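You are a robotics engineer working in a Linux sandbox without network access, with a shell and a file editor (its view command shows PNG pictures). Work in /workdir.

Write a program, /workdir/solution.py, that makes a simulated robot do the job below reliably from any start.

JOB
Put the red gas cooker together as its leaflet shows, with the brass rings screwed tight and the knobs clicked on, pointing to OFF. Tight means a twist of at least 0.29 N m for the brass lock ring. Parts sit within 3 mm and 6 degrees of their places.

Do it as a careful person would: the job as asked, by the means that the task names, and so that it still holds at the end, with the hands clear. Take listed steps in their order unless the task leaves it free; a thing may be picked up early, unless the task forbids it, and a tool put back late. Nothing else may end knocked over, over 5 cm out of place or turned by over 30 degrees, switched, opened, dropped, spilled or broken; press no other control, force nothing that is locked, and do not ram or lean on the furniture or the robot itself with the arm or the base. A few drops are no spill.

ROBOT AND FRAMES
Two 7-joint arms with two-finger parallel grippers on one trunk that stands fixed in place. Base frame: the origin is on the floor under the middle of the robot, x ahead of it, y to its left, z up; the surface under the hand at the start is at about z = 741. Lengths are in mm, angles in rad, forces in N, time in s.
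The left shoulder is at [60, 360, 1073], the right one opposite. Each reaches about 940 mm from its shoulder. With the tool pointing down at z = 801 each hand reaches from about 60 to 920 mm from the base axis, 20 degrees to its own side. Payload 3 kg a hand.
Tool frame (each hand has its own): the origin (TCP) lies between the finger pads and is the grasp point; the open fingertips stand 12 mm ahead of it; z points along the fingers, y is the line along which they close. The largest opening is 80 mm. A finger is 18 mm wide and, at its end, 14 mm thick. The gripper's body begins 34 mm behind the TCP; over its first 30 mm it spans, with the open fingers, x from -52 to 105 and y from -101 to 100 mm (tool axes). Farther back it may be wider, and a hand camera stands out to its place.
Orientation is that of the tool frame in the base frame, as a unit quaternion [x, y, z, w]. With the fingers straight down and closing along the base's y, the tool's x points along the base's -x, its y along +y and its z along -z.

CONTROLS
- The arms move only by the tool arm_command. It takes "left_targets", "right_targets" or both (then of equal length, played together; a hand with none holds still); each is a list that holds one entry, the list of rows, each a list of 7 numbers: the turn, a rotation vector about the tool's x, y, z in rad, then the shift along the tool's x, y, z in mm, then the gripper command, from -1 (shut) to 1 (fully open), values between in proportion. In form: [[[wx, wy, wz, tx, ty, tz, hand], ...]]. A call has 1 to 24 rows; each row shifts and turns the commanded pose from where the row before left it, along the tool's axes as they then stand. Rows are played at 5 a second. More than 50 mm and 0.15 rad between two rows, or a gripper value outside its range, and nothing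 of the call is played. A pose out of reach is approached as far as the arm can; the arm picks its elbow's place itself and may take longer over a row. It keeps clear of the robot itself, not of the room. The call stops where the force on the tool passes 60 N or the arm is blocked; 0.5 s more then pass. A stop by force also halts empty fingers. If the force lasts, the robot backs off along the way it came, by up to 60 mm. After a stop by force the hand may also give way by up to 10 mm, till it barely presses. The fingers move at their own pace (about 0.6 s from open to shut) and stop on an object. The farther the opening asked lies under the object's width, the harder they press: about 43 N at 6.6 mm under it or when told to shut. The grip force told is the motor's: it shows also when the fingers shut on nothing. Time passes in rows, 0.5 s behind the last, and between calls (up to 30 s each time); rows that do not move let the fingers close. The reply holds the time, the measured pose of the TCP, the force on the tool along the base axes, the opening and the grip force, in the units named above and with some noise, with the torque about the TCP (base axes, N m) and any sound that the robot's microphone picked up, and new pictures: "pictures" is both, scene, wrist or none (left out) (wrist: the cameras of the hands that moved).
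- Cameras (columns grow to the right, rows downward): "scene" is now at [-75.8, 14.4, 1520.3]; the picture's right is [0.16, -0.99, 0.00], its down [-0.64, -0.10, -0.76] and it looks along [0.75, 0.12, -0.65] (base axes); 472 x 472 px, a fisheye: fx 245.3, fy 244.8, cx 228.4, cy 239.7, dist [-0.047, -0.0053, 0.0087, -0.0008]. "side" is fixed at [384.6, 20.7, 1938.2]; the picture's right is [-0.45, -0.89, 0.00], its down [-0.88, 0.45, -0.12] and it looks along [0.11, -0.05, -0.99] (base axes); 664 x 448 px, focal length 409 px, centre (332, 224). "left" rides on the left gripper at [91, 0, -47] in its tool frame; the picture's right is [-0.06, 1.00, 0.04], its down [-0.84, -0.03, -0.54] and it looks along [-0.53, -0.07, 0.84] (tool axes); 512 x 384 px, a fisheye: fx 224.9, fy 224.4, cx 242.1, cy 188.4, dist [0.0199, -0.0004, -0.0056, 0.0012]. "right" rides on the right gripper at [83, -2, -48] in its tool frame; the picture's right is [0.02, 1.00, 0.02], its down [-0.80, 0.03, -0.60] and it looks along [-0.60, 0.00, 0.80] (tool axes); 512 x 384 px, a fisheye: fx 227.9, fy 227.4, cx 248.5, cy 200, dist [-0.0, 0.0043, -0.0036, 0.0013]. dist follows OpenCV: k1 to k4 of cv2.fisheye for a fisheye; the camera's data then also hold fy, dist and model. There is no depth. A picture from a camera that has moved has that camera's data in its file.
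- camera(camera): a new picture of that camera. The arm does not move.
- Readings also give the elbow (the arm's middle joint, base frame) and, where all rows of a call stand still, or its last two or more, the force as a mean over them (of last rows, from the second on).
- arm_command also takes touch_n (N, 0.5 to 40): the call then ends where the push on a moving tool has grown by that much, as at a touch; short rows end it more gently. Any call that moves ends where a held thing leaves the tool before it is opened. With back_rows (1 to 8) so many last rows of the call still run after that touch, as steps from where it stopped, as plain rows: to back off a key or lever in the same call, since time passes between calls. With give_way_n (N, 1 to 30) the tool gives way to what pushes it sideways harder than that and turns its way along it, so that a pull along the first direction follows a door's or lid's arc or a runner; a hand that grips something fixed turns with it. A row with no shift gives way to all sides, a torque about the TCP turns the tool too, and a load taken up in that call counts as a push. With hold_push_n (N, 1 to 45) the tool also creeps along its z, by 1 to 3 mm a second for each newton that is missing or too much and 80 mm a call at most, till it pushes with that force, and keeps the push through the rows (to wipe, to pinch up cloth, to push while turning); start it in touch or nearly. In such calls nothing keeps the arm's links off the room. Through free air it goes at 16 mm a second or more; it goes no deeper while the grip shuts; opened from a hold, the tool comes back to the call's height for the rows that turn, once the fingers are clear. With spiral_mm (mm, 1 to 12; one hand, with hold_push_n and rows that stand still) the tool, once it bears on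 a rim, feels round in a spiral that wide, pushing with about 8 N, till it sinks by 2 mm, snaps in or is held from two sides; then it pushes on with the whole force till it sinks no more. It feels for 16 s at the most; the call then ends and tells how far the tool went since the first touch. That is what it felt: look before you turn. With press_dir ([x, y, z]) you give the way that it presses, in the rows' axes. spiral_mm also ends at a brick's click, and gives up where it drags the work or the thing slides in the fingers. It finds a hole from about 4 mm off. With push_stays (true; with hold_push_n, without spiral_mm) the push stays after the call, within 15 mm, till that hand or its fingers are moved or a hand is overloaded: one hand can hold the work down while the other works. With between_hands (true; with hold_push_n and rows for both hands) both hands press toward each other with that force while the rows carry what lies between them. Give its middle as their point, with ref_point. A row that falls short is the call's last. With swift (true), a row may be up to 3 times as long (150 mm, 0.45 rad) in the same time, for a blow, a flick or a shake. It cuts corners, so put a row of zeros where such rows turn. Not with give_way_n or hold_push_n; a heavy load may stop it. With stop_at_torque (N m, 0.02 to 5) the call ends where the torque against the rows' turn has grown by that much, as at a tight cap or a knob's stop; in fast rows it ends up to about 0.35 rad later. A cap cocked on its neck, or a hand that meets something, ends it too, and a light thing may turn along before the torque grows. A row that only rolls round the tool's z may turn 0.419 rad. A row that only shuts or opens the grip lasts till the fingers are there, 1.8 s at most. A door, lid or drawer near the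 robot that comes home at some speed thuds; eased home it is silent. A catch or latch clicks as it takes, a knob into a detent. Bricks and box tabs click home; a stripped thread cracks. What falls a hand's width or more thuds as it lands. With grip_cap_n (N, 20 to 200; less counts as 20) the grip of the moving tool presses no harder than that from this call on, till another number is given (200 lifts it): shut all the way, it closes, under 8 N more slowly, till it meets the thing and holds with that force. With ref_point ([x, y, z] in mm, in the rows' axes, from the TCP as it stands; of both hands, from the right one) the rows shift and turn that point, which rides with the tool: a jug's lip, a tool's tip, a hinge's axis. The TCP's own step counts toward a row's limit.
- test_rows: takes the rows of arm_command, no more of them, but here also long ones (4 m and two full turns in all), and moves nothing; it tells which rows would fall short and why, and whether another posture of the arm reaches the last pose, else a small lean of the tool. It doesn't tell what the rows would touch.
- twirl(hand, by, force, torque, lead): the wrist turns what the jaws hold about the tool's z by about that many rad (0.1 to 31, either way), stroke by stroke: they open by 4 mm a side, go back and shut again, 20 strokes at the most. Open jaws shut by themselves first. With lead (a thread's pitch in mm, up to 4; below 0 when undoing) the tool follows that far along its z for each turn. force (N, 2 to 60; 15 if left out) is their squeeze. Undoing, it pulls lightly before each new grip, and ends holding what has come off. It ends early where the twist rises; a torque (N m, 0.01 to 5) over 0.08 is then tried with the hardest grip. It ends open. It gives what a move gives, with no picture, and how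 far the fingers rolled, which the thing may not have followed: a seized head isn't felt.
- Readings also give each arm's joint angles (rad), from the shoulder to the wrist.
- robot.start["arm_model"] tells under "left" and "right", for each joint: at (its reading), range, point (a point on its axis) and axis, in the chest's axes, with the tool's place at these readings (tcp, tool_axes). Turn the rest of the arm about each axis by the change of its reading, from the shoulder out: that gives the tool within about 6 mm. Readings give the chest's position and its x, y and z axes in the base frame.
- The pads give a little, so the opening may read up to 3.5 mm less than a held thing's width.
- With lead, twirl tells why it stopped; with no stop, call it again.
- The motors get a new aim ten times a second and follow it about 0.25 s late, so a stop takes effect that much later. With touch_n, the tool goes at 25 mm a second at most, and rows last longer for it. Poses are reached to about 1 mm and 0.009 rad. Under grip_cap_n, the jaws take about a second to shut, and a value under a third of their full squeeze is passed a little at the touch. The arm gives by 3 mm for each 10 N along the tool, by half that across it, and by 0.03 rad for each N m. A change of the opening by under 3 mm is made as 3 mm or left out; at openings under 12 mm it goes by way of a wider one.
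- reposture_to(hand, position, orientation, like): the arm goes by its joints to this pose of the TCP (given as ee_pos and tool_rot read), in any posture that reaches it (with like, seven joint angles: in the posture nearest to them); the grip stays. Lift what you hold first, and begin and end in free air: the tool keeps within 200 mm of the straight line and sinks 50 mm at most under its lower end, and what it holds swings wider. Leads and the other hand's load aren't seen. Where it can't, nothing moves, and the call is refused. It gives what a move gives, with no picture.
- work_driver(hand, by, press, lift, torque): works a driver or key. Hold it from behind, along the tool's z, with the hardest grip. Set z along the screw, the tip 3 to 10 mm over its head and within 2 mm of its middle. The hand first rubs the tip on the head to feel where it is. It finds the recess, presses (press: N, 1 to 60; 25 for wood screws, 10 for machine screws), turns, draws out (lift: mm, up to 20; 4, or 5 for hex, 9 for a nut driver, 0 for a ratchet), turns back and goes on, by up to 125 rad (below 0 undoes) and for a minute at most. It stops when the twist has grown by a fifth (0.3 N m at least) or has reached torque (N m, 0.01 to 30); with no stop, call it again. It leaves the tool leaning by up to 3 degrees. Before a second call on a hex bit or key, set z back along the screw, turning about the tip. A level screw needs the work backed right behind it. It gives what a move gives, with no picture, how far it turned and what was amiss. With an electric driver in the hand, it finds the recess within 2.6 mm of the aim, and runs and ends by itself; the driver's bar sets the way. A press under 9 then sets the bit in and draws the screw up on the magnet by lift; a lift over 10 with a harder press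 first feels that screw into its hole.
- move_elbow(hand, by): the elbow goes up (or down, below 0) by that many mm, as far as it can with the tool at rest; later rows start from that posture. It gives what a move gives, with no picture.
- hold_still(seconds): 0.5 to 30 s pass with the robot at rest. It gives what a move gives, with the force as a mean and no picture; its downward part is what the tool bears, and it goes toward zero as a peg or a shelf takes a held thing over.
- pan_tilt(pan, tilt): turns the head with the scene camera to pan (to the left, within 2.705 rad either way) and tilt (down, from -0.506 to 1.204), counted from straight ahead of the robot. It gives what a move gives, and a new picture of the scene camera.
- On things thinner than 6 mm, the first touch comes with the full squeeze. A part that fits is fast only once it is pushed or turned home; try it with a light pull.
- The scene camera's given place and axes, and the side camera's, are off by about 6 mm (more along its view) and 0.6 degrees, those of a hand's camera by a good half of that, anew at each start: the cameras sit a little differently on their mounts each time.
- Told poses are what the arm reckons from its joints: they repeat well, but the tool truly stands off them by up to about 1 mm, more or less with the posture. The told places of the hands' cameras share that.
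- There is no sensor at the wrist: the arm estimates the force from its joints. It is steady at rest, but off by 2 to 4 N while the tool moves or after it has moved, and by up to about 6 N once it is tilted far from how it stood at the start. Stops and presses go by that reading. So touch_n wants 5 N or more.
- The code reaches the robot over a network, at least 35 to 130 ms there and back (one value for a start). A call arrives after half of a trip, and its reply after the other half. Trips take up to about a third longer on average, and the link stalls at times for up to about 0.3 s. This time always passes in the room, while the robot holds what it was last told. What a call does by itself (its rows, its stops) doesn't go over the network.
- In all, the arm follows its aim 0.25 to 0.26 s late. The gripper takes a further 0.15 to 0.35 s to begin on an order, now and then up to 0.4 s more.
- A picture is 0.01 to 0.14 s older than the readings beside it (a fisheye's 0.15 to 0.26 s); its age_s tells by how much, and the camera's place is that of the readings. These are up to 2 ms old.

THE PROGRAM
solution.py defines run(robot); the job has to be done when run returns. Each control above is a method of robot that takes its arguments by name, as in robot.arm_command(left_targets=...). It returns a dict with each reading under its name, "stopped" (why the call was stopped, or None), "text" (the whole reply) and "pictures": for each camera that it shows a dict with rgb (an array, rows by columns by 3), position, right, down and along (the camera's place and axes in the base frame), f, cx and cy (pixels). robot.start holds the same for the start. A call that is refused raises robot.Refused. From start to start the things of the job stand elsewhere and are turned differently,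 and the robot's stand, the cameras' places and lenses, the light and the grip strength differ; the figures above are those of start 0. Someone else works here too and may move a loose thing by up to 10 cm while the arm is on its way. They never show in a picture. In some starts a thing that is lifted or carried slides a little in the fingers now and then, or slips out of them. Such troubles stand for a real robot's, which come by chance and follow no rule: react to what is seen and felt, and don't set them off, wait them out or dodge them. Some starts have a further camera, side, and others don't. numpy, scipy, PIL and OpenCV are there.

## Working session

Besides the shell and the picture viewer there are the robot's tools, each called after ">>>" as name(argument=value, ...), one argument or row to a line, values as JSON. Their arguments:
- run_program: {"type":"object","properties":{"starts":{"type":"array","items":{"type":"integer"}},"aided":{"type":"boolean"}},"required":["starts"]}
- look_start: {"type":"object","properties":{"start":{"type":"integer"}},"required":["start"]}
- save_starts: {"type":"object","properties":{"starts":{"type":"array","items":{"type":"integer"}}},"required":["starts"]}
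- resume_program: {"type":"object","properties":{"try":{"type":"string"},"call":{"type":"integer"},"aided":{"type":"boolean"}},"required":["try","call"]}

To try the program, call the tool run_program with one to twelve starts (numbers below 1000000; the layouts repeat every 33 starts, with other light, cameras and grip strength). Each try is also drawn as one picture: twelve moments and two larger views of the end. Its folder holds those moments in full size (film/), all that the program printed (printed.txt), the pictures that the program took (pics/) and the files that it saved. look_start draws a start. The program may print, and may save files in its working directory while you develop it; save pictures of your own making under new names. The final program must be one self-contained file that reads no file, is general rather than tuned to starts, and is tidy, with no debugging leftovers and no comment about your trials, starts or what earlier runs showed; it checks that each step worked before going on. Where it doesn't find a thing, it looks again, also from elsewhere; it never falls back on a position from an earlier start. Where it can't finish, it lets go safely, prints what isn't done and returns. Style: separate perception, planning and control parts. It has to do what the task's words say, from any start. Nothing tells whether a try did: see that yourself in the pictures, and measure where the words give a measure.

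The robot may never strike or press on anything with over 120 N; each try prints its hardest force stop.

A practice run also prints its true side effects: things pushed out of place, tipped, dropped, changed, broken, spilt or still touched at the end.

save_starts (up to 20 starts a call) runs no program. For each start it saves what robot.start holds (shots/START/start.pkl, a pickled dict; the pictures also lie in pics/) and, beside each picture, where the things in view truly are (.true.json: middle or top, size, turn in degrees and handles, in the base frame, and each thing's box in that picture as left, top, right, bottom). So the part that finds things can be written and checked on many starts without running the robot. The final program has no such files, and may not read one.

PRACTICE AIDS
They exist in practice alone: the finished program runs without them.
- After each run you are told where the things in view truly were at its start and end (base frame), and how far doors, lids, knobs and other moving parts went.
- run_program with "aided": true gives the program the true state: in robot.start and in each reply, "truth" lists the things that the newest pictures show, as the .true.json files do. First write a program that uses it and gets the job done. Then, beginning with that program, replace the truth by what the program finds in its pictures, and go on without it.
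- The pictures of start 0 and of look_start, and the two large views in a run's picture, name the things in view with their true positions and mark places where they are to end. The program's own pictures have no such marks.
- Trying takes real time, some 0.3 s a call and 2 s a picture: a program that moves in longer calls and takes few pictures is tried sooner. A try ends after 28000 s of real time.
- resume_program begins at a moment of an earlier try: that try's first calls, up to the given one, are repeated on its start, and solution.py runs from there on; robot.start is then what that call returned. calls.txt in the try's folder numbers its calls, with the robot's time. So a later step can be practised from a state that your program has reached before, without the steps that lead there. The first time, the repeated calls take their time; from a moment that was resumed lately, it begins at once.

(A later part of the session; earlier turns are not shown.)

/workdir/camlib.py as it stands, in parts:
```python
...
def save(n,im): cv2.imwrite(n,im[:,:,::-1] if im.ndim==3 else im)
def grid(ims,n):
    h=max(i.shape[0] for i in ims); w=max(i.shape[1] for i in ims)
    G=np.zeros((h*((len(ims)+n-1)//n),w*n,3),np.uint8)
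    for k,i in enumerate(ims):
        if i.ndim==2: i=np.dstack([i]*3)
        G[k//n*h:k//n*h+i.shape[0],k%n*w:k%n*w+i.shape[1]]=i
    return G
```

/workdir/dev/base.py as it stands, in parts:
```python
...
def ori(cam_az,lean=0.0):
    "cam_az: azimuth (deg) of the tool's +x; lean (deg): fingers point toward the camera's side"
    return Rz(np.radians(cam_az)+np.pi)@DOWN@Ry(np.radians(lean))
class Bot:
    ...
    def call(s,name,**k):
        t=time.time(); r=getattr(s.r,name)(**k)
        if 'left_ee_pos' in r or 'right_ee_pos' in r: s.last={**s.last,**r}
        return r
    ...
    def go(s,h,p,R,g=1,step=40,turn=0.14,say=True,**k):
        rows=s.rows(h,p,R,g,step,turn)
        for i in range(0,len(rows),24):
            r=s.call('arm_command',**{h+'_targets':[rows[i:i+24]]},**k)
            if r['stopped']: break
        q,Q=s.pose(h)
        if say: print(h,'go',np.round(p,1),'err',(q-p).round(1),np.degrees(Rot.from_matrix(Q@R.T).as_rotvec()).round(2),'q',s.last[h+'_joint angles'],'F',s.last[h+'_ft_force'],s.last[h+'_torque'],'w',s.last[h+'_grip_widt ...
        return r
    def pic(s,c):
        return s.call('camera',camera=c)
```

```bash
cd /workdir; ls runs/004_start2 runs/004_start2/pics runs/004_start2/film; head -c 9000 runs/004_start2/printed.txt | cut -c1-700; head -20 runs/004_start2/calls.txt | cut -c1-300
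```

```text
runs/004_start2:
calls.txt
film
film.png
pics
printed.txt
solution.py

runs/004_start2/film:
00_0s.png
01_8s.png
02_8s.png
03_19s.png
04_25s.png
05_31s.png
06_37s.png
07_42s.png
08_47s.png
09_59s.png
10_63s.png
11_63s.png

runs/004_start2/pics:
000_left.json
000_left.png
000_right.json
000_right.png
000_scene.json
000_scene.png
000_side.json
000_side.png
005_right.json
005_right.png
006_side.json
006_side.png
007_scene.json
007_scene.png
010_right.json
010_right.png
014_right.json
014_right.png
017_right.json
017_right.png
021_right.json
021_right.png
024_right.json
024_right.png
028_right.json
028_right.png
031_right.json
031_right.png
035_right.json
035_right.png
038_right.json
038_right.png
042_right.json
042_right.png
045_right.json
045_right.png
049_right.json
049_right.png
052_right.json
052_right.png
056_right.json
056_right.png
059_right.json
059_right.png
063_right.json
063_right.png
066_right.json
066_right.png
070_right.json
070_right.png
073_right.json
073_right.png
075_side.json
075_side.png
076_scene.json
076_scene.png
[{'name': 'gas cooker', 'centre': [779.0, -14.0, 782.0], 'size': [380.0, 200.0, 86.0], 'yaw': -90.0, 'tilt': 0, 'foot_top_z': [740.0, 825.0]}, {'name': 'drip bowl', 'centre': [539.0, 236.0, 746.0], 'size': [118.0, 118.0, 14.0], 'yaw': 119.0, 'tilt': 0, 'foot_top_z': [740.0, 753.0]}, {'name': 'large flame spreader', 'centre': [538.0, -119.0, 751.0], 'size': [58.0, 58.0, 23.0], 'yaw': 77.0, 'tilt': 0, 'foot_top_z': [740.0, 762.0]}, {'name': 'large burner cover', 'centre': [613.0, 74.0, 745.0], 'size': [58.0, 58.0, 12.0], 'yaw': 73.0, 'tilt': 0, 'foot_top_z': [740.0, 751.0]}, {'name': 'round pot stand', 'centre': [805.0, 328.0, 771.0], 'size': [149.0, 149.0, 63.0], 'yaw': -87.0, 'tilt': 0, 'foo
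left go [ 500  450 1050] err [-0.8  0.3 -0.1] [-0.11 -0.11 -0.11] q [-0.051, -0.276, -0.147, 2.428, -0.045, 0.988, -0.169] F [-0.1, 1.1, 0.9] [-0.01, 0.11, -0.12] w 79.9 t 1.6 None
clock: 1.6
left_ee_pos: [499.2, 450.3, 1049.9]
left_tool_rot: [0.001, 1.0, -0.001, 0.001]
left_ft_force: [-0.1, 1.1, 0.9]
left_torque: [-0.01, 0.11, -0.12]
left_grip_width: 79.9
left_gripper_force: 0.0
left_joint angles: [-0.051, -0.276, -0.147, 2.428, -0.045, 0.988, -0.169]
left_elbow: [51.9, 371.9, 1399.1]
right_ee_pos: [655.3, -214.2, 1021.1]
right_tool_rot: [0.0, 1.0, 0.0, 0.0]
right_ft_force: [-0.7, -0.1, 0.0]
right_torque: [-0.1, 0.06, -0.09]
right_grip_width: 79.9
right_gripper_force: 0.1
right_joint angles: [0.166, 0.239, 0.08, 1.887, -0.023, 1.016, 0.255]
right_elbow: [212.0, -327.9, 1360.8]
left joints allow a turn about the tool's z of: [4.189, -2.269]
chest position: [0.1, -0.1, 1073.2]
chest axes: [[1.0, 0.0, -0.0001], [0.0, 1.0, 0.0], [0.0001, 0.0, 1.0]]
head pan, tilt: [0.164, 0.93]
dict_keys(['stopped', 'text', 'clock', 'left_ee_pos', 'left_tool_rot', 'left_ft_force', 'left_torque', 'left_grip_width', 'left_gripper_force', 'left_joint angles', 'left_elbow', 'right_ee_pos', 'right_tool_rot', 'right_ft_force', 'right_torque', 'right_grip_width', 'right_gripper_force', 'right_joint angles', 'right_elbow', "left joints allow a turn about the tool's z of", 'chest position', 'chest axes', 'head pan, tilt', 'truth', 'pictures'])
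right go [ 600 -200 1020] err [-0.5  0.2  0.2] [ 0.01 -0.16  0.14] q [0.066, 0.098, 0.227, 2.086, -0.028, 0.958, -1.438] F [0.0, -0.6, 0.4] [-0.09, -0.03, 0.08] w 79.9 t 4.8 None
right go [ 650 -100 1020] err [ 0.3 -0.5 -0.5] [ 0.03  0.01 -0.38] q [0.08, 0.19, 0.323, 2.15, -0.524, 0.337, -2.473] F [-1.9, -1.7, 0.2] [0.07, -0.16, 0.01] w 79.9 t 7.9 None
taken dict_keys(['stopped', 'text', 'taken', 'truth', 'pictures'])
right go [720 -14 950] err [-0.7  0.5 -0.1] [-0.01  0.08  0.22] q [0.257, 0.574, 0.244, 1.745, -0.696, 0.405, -2.304] F [-1.1, -0.1, 0.4] [-0.08, 0.03, -0.01] w 79.9 t 9.7 None
right go [800 -14 950] err [-0.1 -0.1  0.7] [-0.02  0.18  0.18] q [0.728, 0.791, -0.339, 1.477, -2.574, 0.482, -0.215] F [-0.5, -0.7, 1.0] [0.12, 0.12, 0.16] w 79.9 t 13.2 None
right go [ 800 -100  900] err [-0.3  0.   0.1] [ 0.07 -0.22 -0.07] q [0.637, 0.782, -0.316, 1.637, -2.82, 0.627, 0.0] F [0.0, -2.1, 1.5] [-0.02, 0.26, 0.22] w 79.9 t 15.7 None
right go [ 850 -100  980] err [ 0.6  0.3 -0.1] [-0.06  0.34 -0.14] q [0.572, 0.794, -0.323, 1.377, -2.808, 0.377, -0.056] F [-0.5, 0.0, 1.4] [-0.18, 0.22, 0.07] w 79.9 t 18.0 None
right go [830  60 980] err [-0.1 -0.2 -0.3] [-0.14  0.17 -0.21] q [0.756, 0.976, -0.41, 1.11, -2.171, 0.318, -0.543] F [-0.8, -1.7, 0.3] [0.16, 0.2, 0.28] w 79.9 t 20.9 None
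right go [ 760 -100  870] err [-0.2 -0.1  0.3] [-0.06 -0.14 -0.11] q [-0.133, 0.805, 0.497, 1.696, -0.988, 0.295, -2.456] F [-1.5, -0.3, 1.6] [-0.12, -0.03, -0.04] w 79.9 t 25.1 None
right go [690 -50 850] err [ 0.6 -0.8  0. ] [-0.12 -0.27 -0.25] q [0.047, 0.709, 0.358, 1.841, -1.155, 0.209, -2.129] F [0.5, 0.0, 0.8] [-0.1, 0.18, 0.02] w 79.9 t 27.5 None
right go [690 -50 850] err [0.1 0.1 0. ] [-0.04  0.23  0.04] q [-0.073, 0.881, 0.674, 1.531, -0.628, 0.958, -2.7] F [-0.8, 0.6, -0.1] [-0.1, -0.02, -0.06] w 79.9 t 30.1 None
right go [610 -60 790] err [-0.5  0.5  1. ] [0.17 0.12 0.21] q [0.312, 0.679, 0.054, 1.944, -1.693, 0.026, -1.463] F [-0.3, -0.5, 2.6] [-0.12, 0.08, 0.15] w 79.9 t 32.9 None
right go [610 -60 790] err [-0.2 -1.3 -0.5] [ 0.13 -0.09  0.15] q [-0.073, 0.782, 0.593, 1.869, -0.658, 0.695, -2.585] F [0.2, 0.7, -1.7] [-0.15, -0.03, 0.06] w 79.9 t 35.6 None
right go [ 590 -175  790] err [-0.2 -0.2  0. ] [-0.4   0.16  0.05] q [-0.019, 0.606, 0.215, 2.053, -2.267, 0.023, -1.103] F [0.0, -1.7, 0.1] [0.06, 0.11, 0.14] w 79.9 t 38.8 None
right go [ 620 -169  790] err [-0.7  0.   0.6] [ 0.13 -0.09  0.04] q [-0.48, 0.831, 0.817, 1.983, -0.913, 0.745, -2.59] F [-1.3, -1.3, 0.2] [0.15, -0.16, 0.08] w 79.9 t 42.1 None
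right go [ 520 -119  790] err [0.  0.4 0.3] [-0.13  0.07  0.01] q [-0.398, 0.644, 0.731, 2.292, -2.155, 0.356, -1.274] F [0.3, -1.6, 0.9] [0.23, 0.02, 0.18] w 79.9 t 44.7 None
right go [ 550 -119  790] err [-0.4 -0.3  0. ] [0.32 0.17 0.15] q [-0.431, 0.752, 0.841, 2.145, -0.941, 0.672, -2.419] F [-1.3, -1.6, -0.4] [0.15, -0.13, 0.03] w 79.9 t 47.3 None
right go [ 540 -332  800] err [-0.7  0.1  0. ] [ 0.26 -0.38 -0.52] q [-0.735, 0.499, 0.628, 2.367, -2.374, 0.236, -1.033] F [-0.2, 1.3, 1.2] [-0.14, 0.11, -0.09] w 79.9 t 50.2 None
right go [ 570 -332  800] err [0.4 0.6 0.7] [-0.23  0.46  0.23] q [-0.702, 0.545, 0.686, 2.295, -0.717, 0.531, -2.588] F [-1.8, -1.1, 0.0] [0.04, -0.14, -0.05] w 79.9 t 53.0 None
right go [ 570 -332  900] err [-0.7 -1.1 -0.7] [ 0.23 -0.11 -0.23] q [-0.939, 0.295, 0.972, 2.349, -0.396, 0.66, -2.806] F [-0.8, -0.6, 0.9] [0.11, -0.12, -0.2] w 79.9 t 55.4 None
right go [ 830 -315  860] err [-0.1  1.5 -0.5] [ 0.03  0.09 -0.11] q [-0.368, 0.876, 0.464, 1.578, -0.96, 0.339, -2.438] F [-1.0, -0.4, 0.6] [-0.02, 0.0, 0.16] w 79.9 t 58.7 None
right go [ 800 -315  830] err [ 0.1 -1.3 -0.7] [-0.19  0.01  0.18] q [-0.045, 0.84, -0.035, 1.613, -1.456, -0.065, -1.726] F [-0.2, -1.2, 3.0] [-0.05, 0.27, 0.05] w 79.9 t 61.7 None
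every row is in reach
1 1.6 s arm_command
2 4.8 s arm_command
3 7.9 s arm_command
4 8.0 s camera
5 8.1 s camera
6 8.1 s camera
7 9.7 s arm_command
8 10.8 s hold_still
9 10.8 s camera
10 13.2 s arm_command
11 14.3 s hold_still
12 14.4 s camera
13 15.7 s arm_command
14 16.8 s hold_still
15 16.9 s camera
16 18.0 s arm_command
17 19.1 s hold_still
18 19.3 s camera
19 20.9 s arm_command
20 22.0 s hold_still
```

View /workdir/runs/004_start2/film.png

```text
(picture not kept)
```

```bash
cd /workdir; cat > show.py <<'E'
import sys,glob
from camlib import *
d=sys.argv[1]; n=int(sys.argv[2]); f=float(sys.argv[3]); out=sys.argv[4]
ims=[]
for a in sys.argv[5:]:
    for p in sorted(glob.glob(f'{d}/pics/{int(a):03d}_*.png')):
        im=cv2.resize(cv2.imread(p)[:,:,::-1],None,fx=f,fy=f,interpolation=cv2.INTER_CUBIC if f>1 else cv2.INTER_AREA)
        im=(255*(im/255.)**0.75).astype(np.uint8); cv2.putText(im,a,(5,20),0,0.7,(255,255,0),2); ims.append(im)
save(out,grid(ims,n))
E
python3 show.py runs/004_start2 2 1.8 v/a.png 14 17 21 24;python3 show.py runs/004_start2 2 1.8 v/b.png 10 28 31 35; python3 show.py runs/004_start2 3 1.3 v/c.png 38 42 45 49 52 56 59 63 70
```

```text
(no output)
```

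View /workdir/v/a.png

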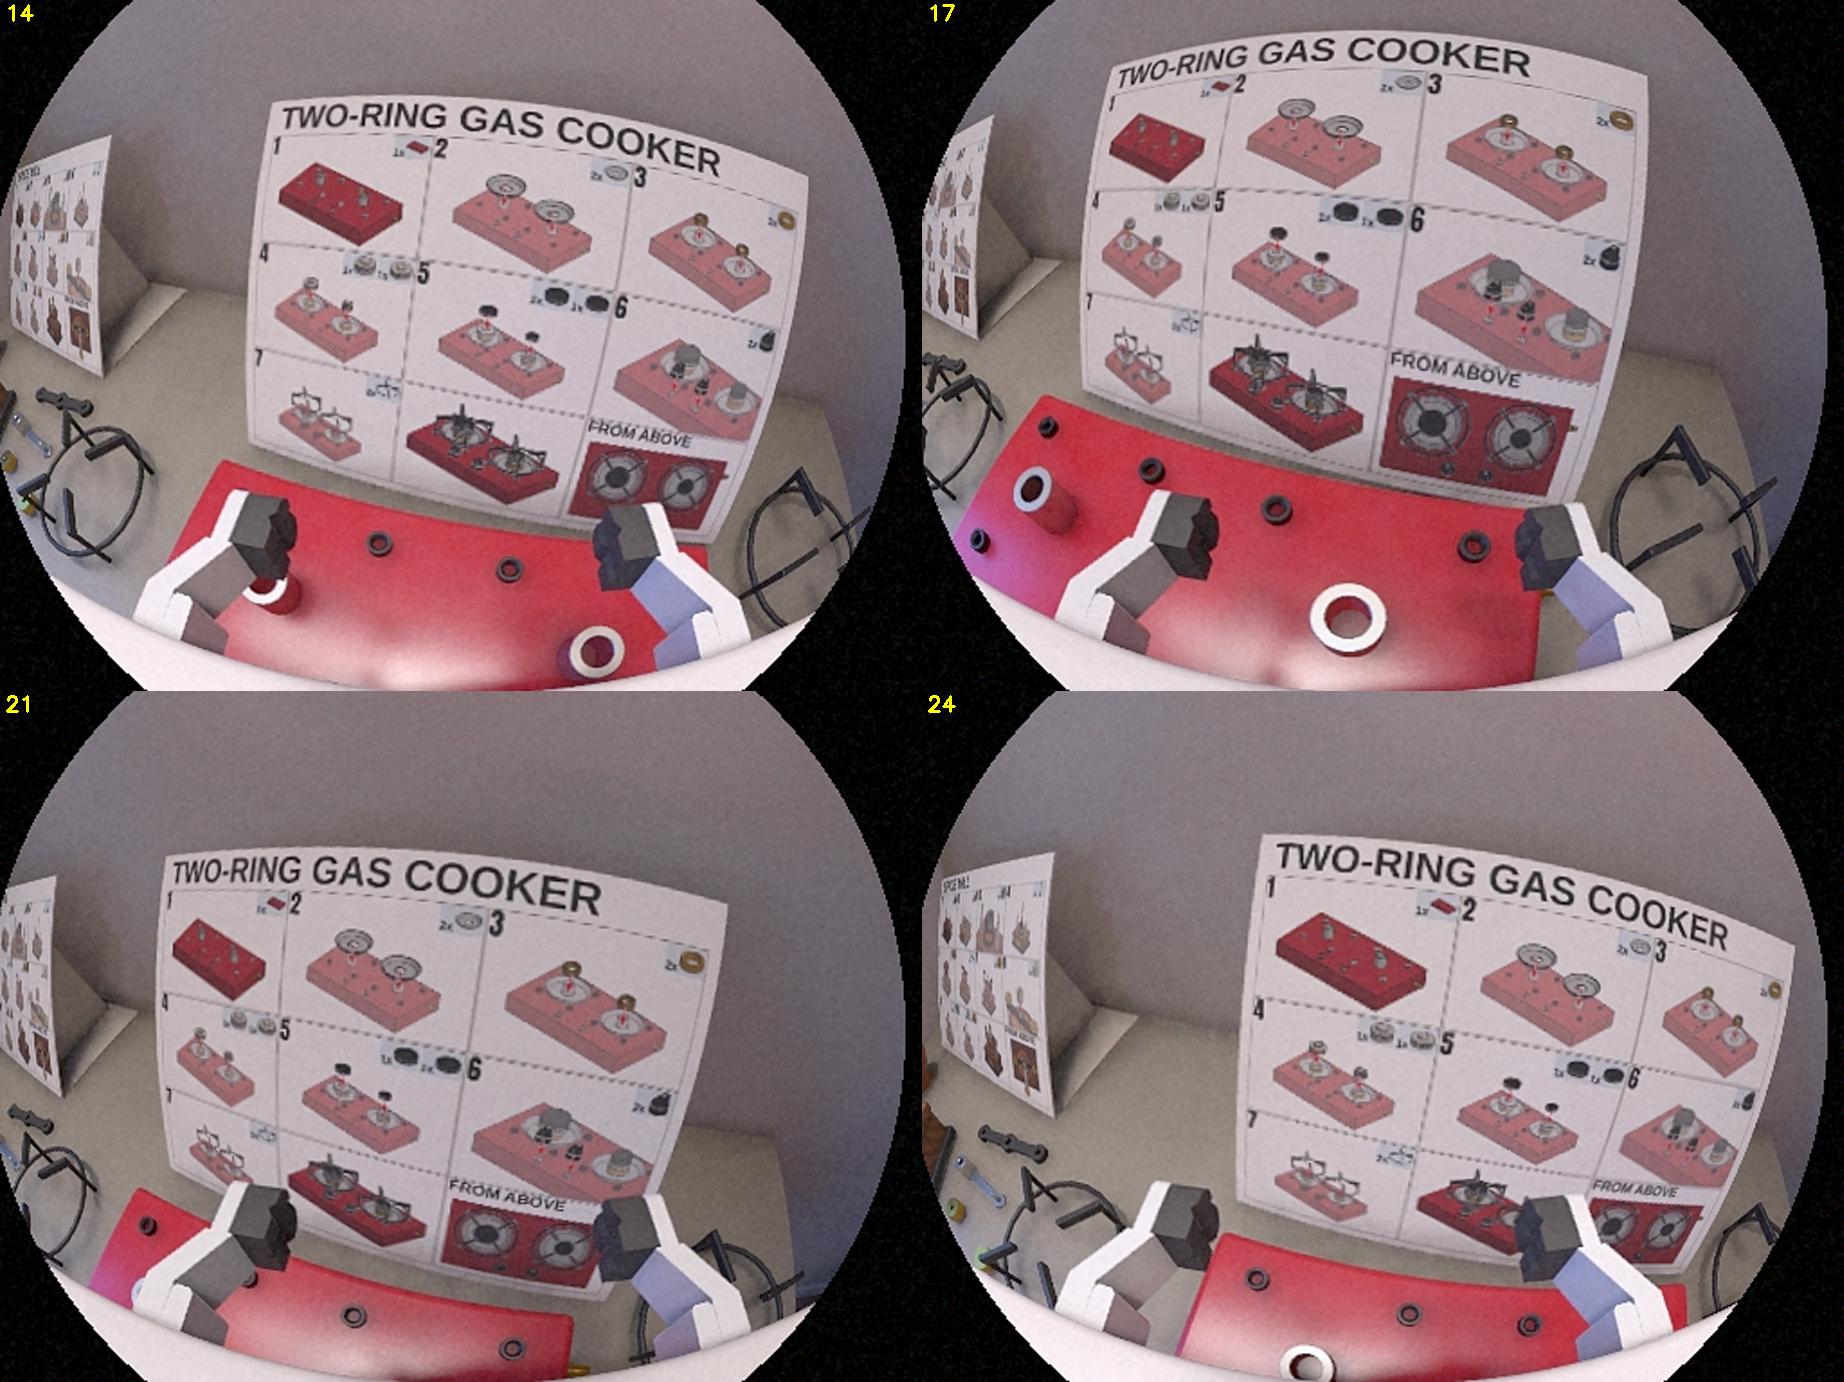

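View /workdir/v/b.png

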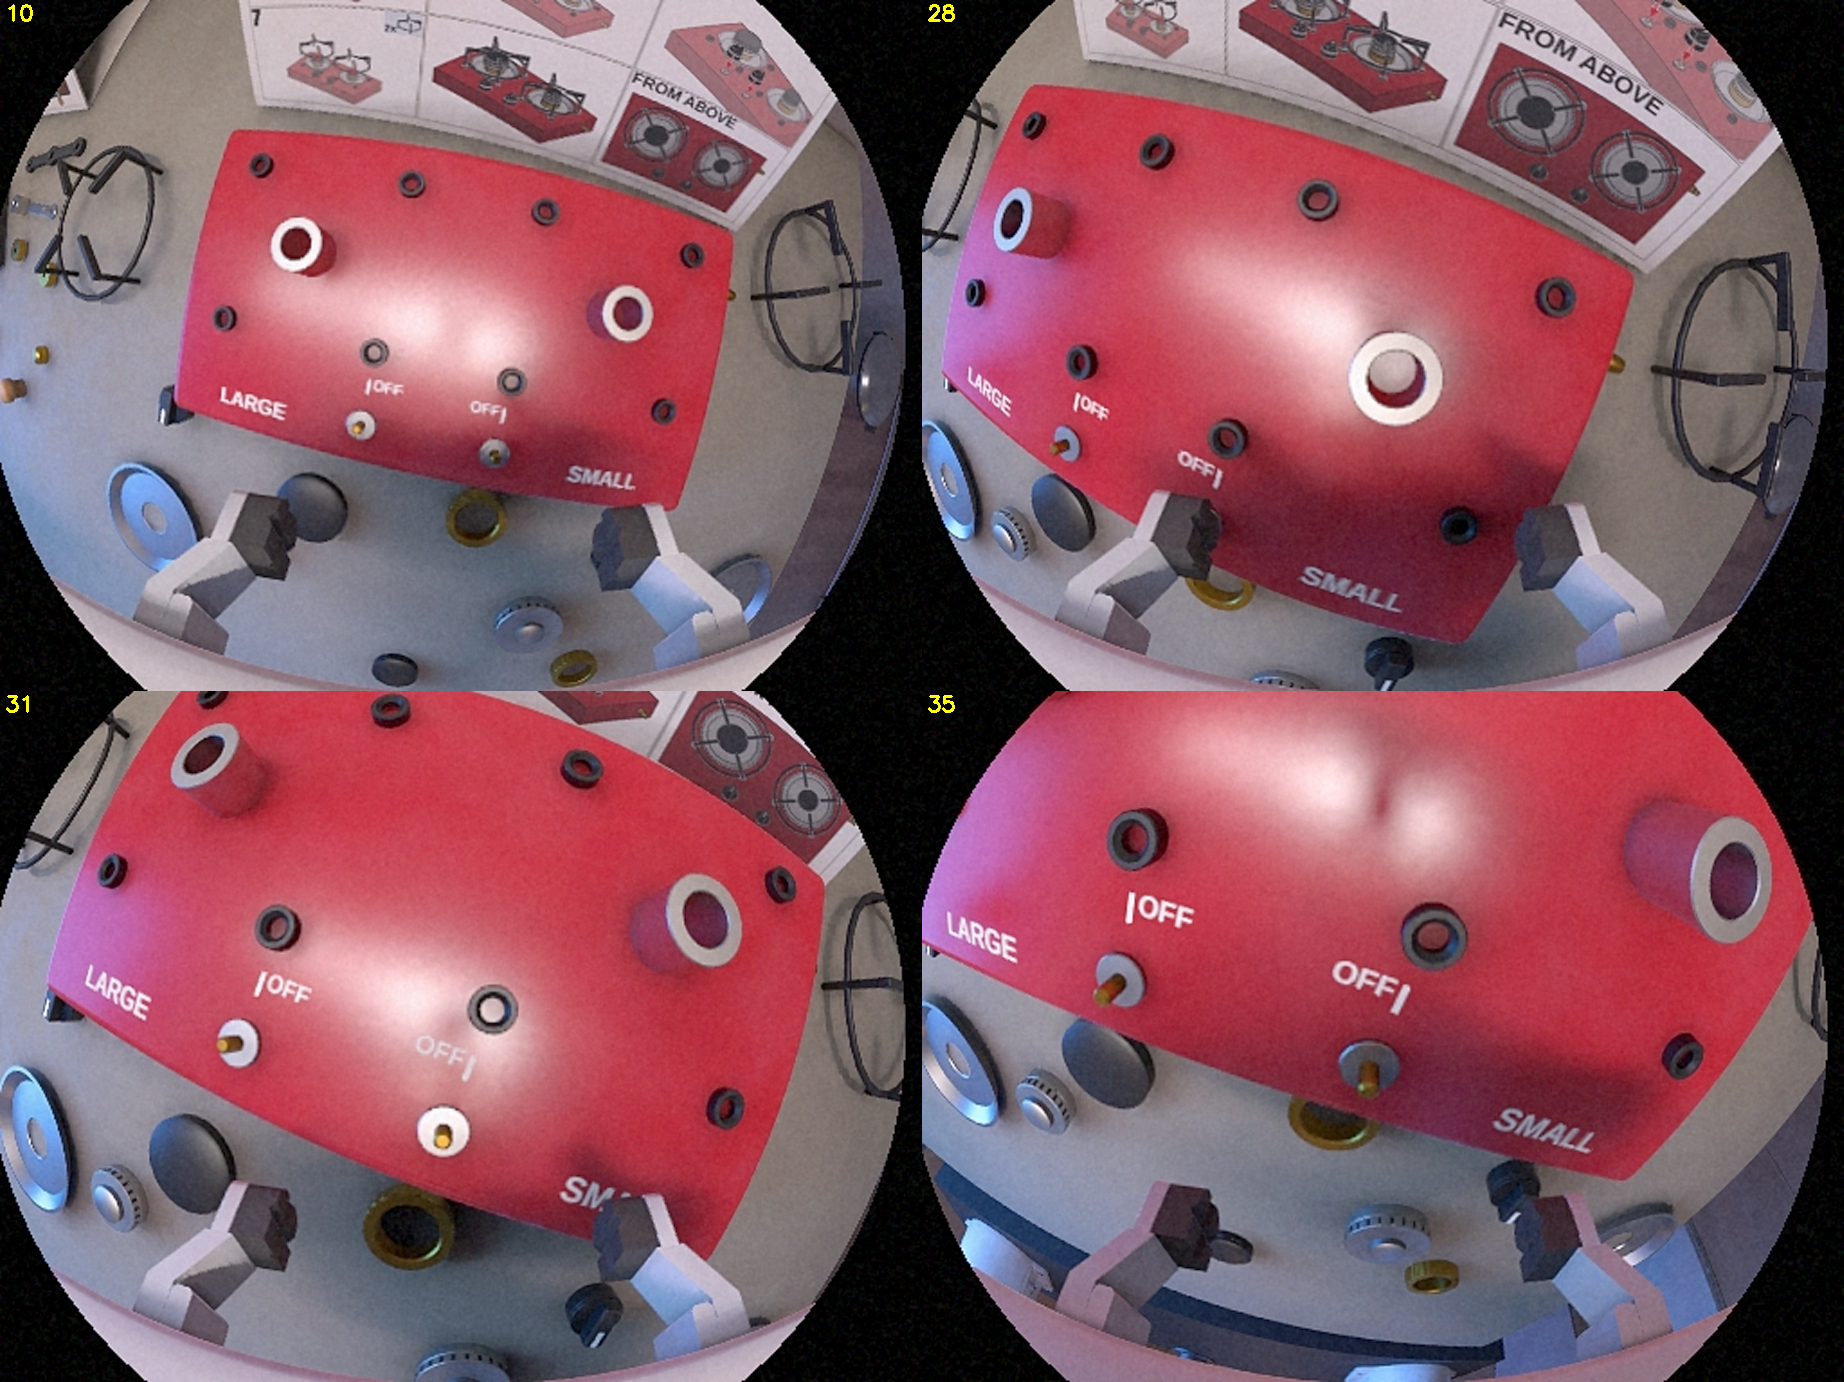

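View /workdir/v/c.png

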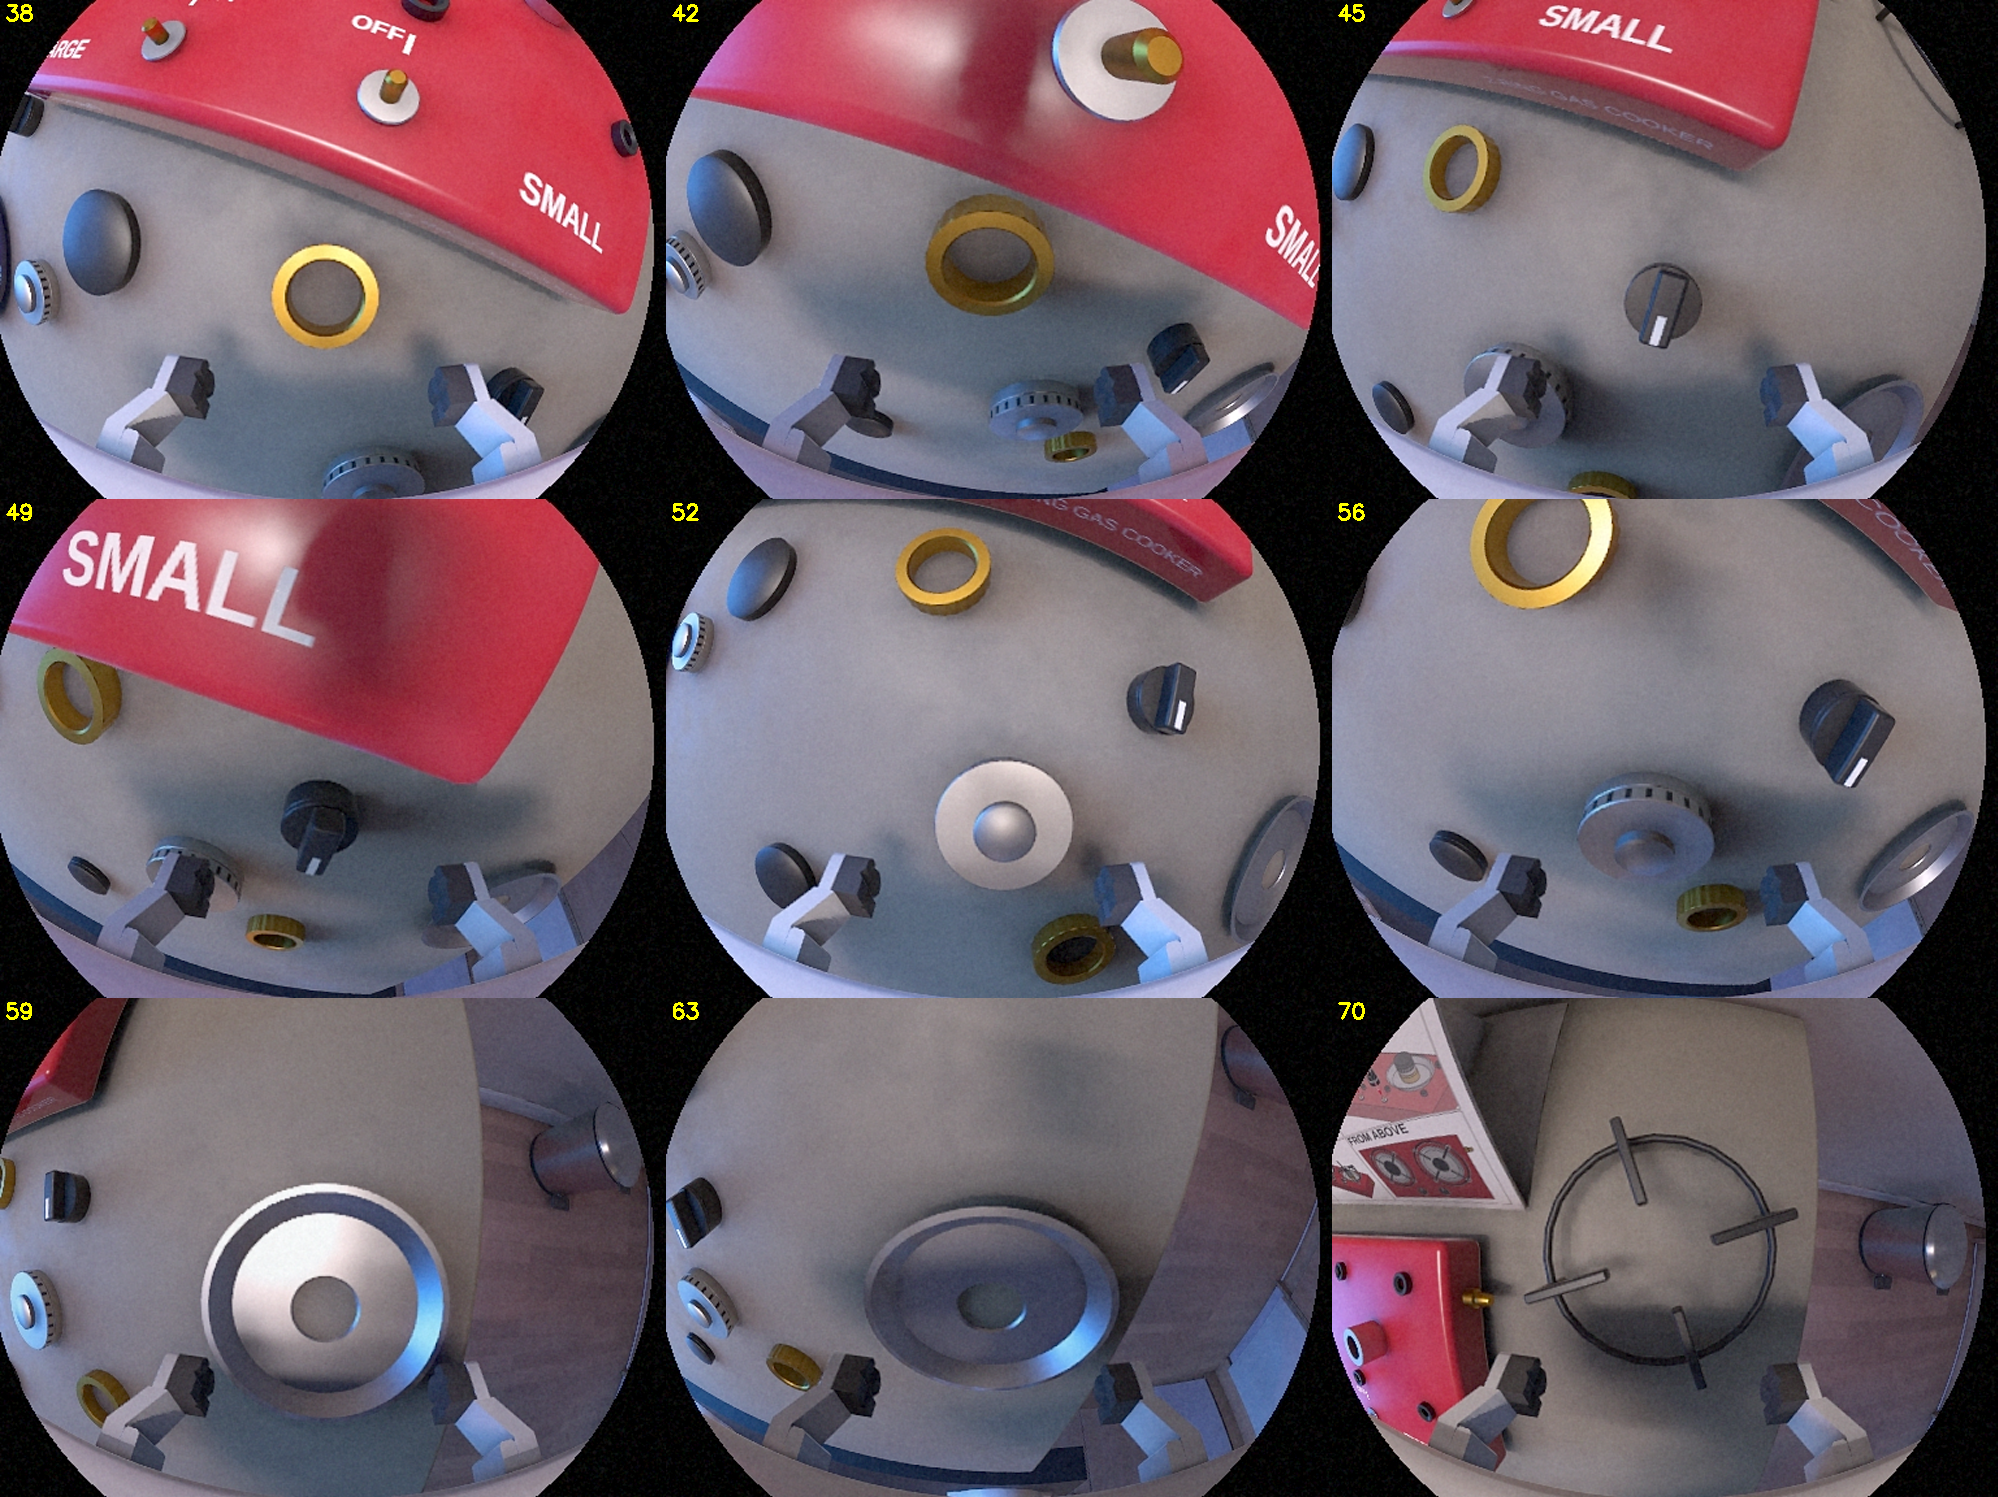

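```bash
cd /workdir; cat dev/base.py > solution.py; cat >> solution.py <<'E'
def run(robot):
    b=Bot(robot); h='right'
    # left camera looks horizontally toward -y
    b.go('left',[520,200,1050],ori(200)); b.go('left',[520,150,950],ori(90,-55))
    b.go('left',[520,60,950],ori(90,-55))
    c=b.pic('left')['pictures']['left']; print(c['position'],c['along'])
    cz=c['position'][2]
    for p,a in [([520,-80,cz-40],180),([520,-80,cz-20],270),([520,-10,cz],270)]:
        b.go(h,[p[0],p[1]-60,p[2]],ori(a)); b.go(h,p,ori(a)); b.pic('left')
    b.go(h,[520,-120,900],ori(270))
    def g(w): return w/40-1
    for name,p,az,w in [('ring',[480,-184,753],250,70),('spreader',[538,-119,757],240,80),('knob',[616,-169,764],185,45),('cover',[450,-17,753],250,70)]:
        p=np.array(p,float); R=ori(az)
        b.go('left',[520,200,950],ori(90,-55))
        b.go(h,p+[0,0,80],R,g(w)); b.go(h,p+[0,0,15],R,g(w)); b.pic(h); b.go(h,p,R,g(w),touch_n=8)
        r=b.call('arm_command',right_targets=[[[0,0,0,0,0,0,-1]]],grip_cap_n=25); print(name,r['right_grip_width'],r['right_gripper_force'],r['right_ft_force'])
        b.go(h,p+[0,0,60],R,-1); b.pic(h)
        b.go(h,[520,-20,cz+5],ori(270),-1); b.go('left',[520,40,950],ori(90,-55)); b.pic('left')
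        b.go(h,[520,-20,cz+5],ori(270,-40),-1); b.pic('left')
        b.go(h,[520,-20,cz+5],ori(270),-1)
        b.go('left',[520,200,950],ori(90,-55))
        b.go(h,p+[0,0,60],R,-1);b.go(h,p+[0,0,10],R,-1); b.go(h,p,R,-1,touch_n=8)
        b.call('arm_command',right_targets=[[[0,0,0,0,0,0,g(w)]]]); b.go(h,p+[0,0,90],R,g(w))
E
```

```text
(no output)
```

>>> run_program(
  starts=[2],
  aided=true,
)

```text
start 2: the program ran to its end; ended at 115 s after 94 calls; force stops 0; side effects: none; picture: runs/005_start2/film.png
truly, at the start (base frame, mm): gas cooker middle [779.0, -14.0, 782.0], turned -90.0 degrees; drip bowl middle [539.0, 236.0, 746.0], turned 119.0 degrees; large flame spreader middle [538.0, -119.0, 751.0], turned 77.0 degrees; large burner cover middle [613.0, 74.0, 745.0], turned 73.0 degrees; round pot stand middle [805.0, 328.0, 771.0], turned -87.0 degrees; drip bowl middle [558.0, -332.0, 746.0], turned 87.0 degrees; small flame spreader middle [557.0, 126.0, 751.0], turned -116.0 degrees; small burner cover middle [450.0, -17.0, 745.0], turned -108.0 degrees; round pot stand middle [873.0, -315.0, 771.0], turned 64.0 degrees; brass lock ring middle [480.0, -184.0, 746.0], turned 67.0 degrees; cooker knob middle [616.0, -169.0, 753.0], turned 95.0 degrees; brass lock ring middle [637.0, -50.0, 746.0], turned -153.0 degrees; cooker knob middle [666.0, 205.0, 753.0], turned 83.0 degrees; brass dome middle [657.0, 427.0, 748.0], turned 114.0 degrees; wooden crank grip middle [602.0, 486.0, 760.0], turned 46.0 degrees; thumb nut middle [745.0, 428.0, 747.0], turned 100.0 degrees
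truly, at the end (base frame, mm): gas cooker middle [779.0, -14.0, 782.0], turned -90.0 degrees; drip bowl middle [539.0, 236.0, 746.0], turned 119.0 degrees; large flame spreader middle [537.0, -120.0, 751.0], turned 76.0 degrees; large burner cover middle [613.0, 74.0, 745.0], turned 73.0 degrees; round pot stand middle [805.0, 328.0, 771.0], turned -87.0 degrees; drip bowl middle [558.0, -332.0, 746.0], turned 87.0 degrees; small flame spreader middle [557.0, 126.0, 751.0], turned -116.0 degrees; small burner cover middle [450.0, -18.0, 745.0], turned -108.0 degrees; round pot stand middle [873.0, -315.0, 771.0], turned 64.0 degrees; brass lock ring middle [480.0, -184.0, 746.0], turned 67.0 degrees; cooker knob middle [616.0, -169.0, 753.0], turned 95.0 degrees; brass lock ring middle [637.0, -50.0, 746.0], turned -153.0 degrees; cooker knob middle [666.0, 205.0, 753.0], turned 83.0 degrees; brass dome middle [657.0, 427.0, 748.0], turned 114.0 degrees; wooden crank grip middle [602.0, 486.0, 760.0], turned 46.0 degrees; thumb nut middle [745.0, 428.0, 747.0], turned 100.0 degrees
0.6  0.7] [ 0.09  0.11 -0.15] q [0.374, 0.082, -0.307, 2.424, 1.237, 1.073, -2.393] F [-0.5, 0.1, 2.4] [0.22, 0.1, -0.07] w 79.9 t 89.8 None
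right go [450. -17. 833.] err [0.  0.1 0.4] [-0.03 -0.16 -0.2 ] q [0.38, 0.356, 0.318, 2.327, -0.243, 0.485, -0.323] F [-0.9, -0.6, 0.7] [0.04, -0.09, -0.01] w 69.6 t 92.9 None
right go [450. -17. 768.] err [-0.5  0.   0. ] [0.19 0.13 0.3 ] q [0.435, 0.525, 0.243, 2.285, -0.335, 0.365, -0.267] F [-0.7, 0.2, 1.1] [-0.04, -0.04, -0.02] w 69.6 t 93.9 None
right go [450. -17. 753.] err [ 0.8  0.2 -0.1] [-0.16  0.03 -0.2 ] q [0.457, 0.565, 0.216, 2.267, -0.353, 0.34, -0.244] F [-1.2, -1.0, 1.6] [0.03, -0.2, 0.09] w 69.6 t 95.3 None
cover 42.2 26.8 [-0.3, -1.2, 1.1]
right go [450. -17. 813.] err [-0.1  0.2 -0.2] [ 0.    0.   -0.11] q [0.391, 0.41, 0.3, 2.316, -0.276, 0.449, -0.302] F [-0.2, -1.3, 0.1] [0.05, -0.02, 0.05] w 42.2 t 100.0 None
right go [520.  -20.  914.4] err [-0.4  0.  -0.2] [ 0.24 -0.08  0.16] q [0.22, 0.307, 0.422, 2.133, -0.185, 0.733, -0.81] F [-1.5, -1.3, -0.3] [-0.01, -0.19, 0.04] w 42.2 t 101.5 None
left go [520  40 950] err [0.1 1.8 0.3] [-0.34 -0.33 -0.1 ] q [0.538, 0.171, -0.11, 2.313, 1.482, 0.864, -2.318] F [-1.8, 1.7, 2.3] [0.11, 0.01, -0.03] w 79.9 t 103.6 None
right go [520.  -20.  914.4] err [-0.2  0.  -0.1] [-0.41  0.26  0.01] q [-0.37, 0.4, 0.965, 2.307, 0.857, 0.363, -1.847] F [1.8, -1.8, -0.5] [-0.07, -0.03, 0.11] w 42.2 t 105.4 None
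right go [520.  -20.  914.4] err [-0.4 -0.1 -0.2] [ 0.08 -0.08 -0.16] q [0.258, 0.304, 0.384, 2.131, -0.168, 0.733, -0.815] F [-1.1, -0.6, 0.1] [0.01, -0.08, 0.12] w 42.2 t 107.1 None
left go [520 200 950] err [-0.1 -1.9  0. ] [ 0.2   0.07 -0.04] q [0.339, 0.08, -0.267, 2.426, 1.237, 1.068, -2.393] F [-1.3, 0.0, 1.5] [0.2, 0.2, 0.01] w 79.9 t 109.2 None
right go [450. -17. 813.] err [1.  0.1 0.1] [ 0.17 -0.44  0.3 ] q [0.414, 0.407, 0.278, 2.318, -0.262, 0.438, -0.319] F [-0.8, -1.9, -0.4] [0.09, -0.33, 0.03] w 42.2 t 110.6 None
right go [450. -17. 763.] err [-0.1 -0.5 -0.2] [ 0.03  0.16 -0.2 ] q [0.457, 0.538, 0.218, 2.281, -0.319, 0.353, -0.269] F [-0.5, -1.0, 0.8] [0.0, -0.09, -0.26] w 42.2 t 111.6 None
right go [450. -17. 753.] err [ 0.3 -0.2 -0.1] [-0.04  0.25 -0.2 ] q [0.468, 0.564, 0.206, 2.271, -0.33, 0.337, -0.262] F [-1.2, -1.3, 0.7] [0.0, -0.18, 0.07] w 42.2 t 112.7 None
right go [450. -17. 843.] err [-0.5 -0.3  0. ] [ 0.2  -0.28 -0.36] q [0.382, 0.33, 0.319, 2.332, -0.216, 0.501, -0.342] F [-0.6, -1.3, -0.6] [0.11, -0.08, 0.03] w 70.3 t 115.0 None
```

```bash
cd /workdir; grep -v " go " runs/005_start2/printed.txt; grep -v None runs/005_start2/printed.txt | grep " go "; L=$(ls runs/005_start2/pics/*left.png | sed 's/.*\///; s/_.*//; s/^0*//' | tr '\n' ' '); echo $L;  R=$(ls runs/005_start2/pics/*right.png | sed 's/.*\///; s/_.*//; s/^0*//' | tr '\n' ' '); echo $R; python3 show.py runs/005_start2 4 0.95 v/a.png $L;  python3 show.py runs/005_start2 4 0.95 v/b.png $R
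```

```text
[521.6 150.7 909.4] [ 3.440e-02 -9.994e-01  9.000e-04]
ring 44.6 21.9 [-1.1, -0.1, 1.9]
spreader 55.8 26.4 [-1.3, -1.0, 1.7]
knob 30.7 20.8 [-0.3, -0.6, 0.5]
cover 42.2 26.8 [-0.3, -1.2, 1.1]
5 8 12 15 29 32 53 56 78 80 102 105
21 26 45 50 69 74 94 99
```

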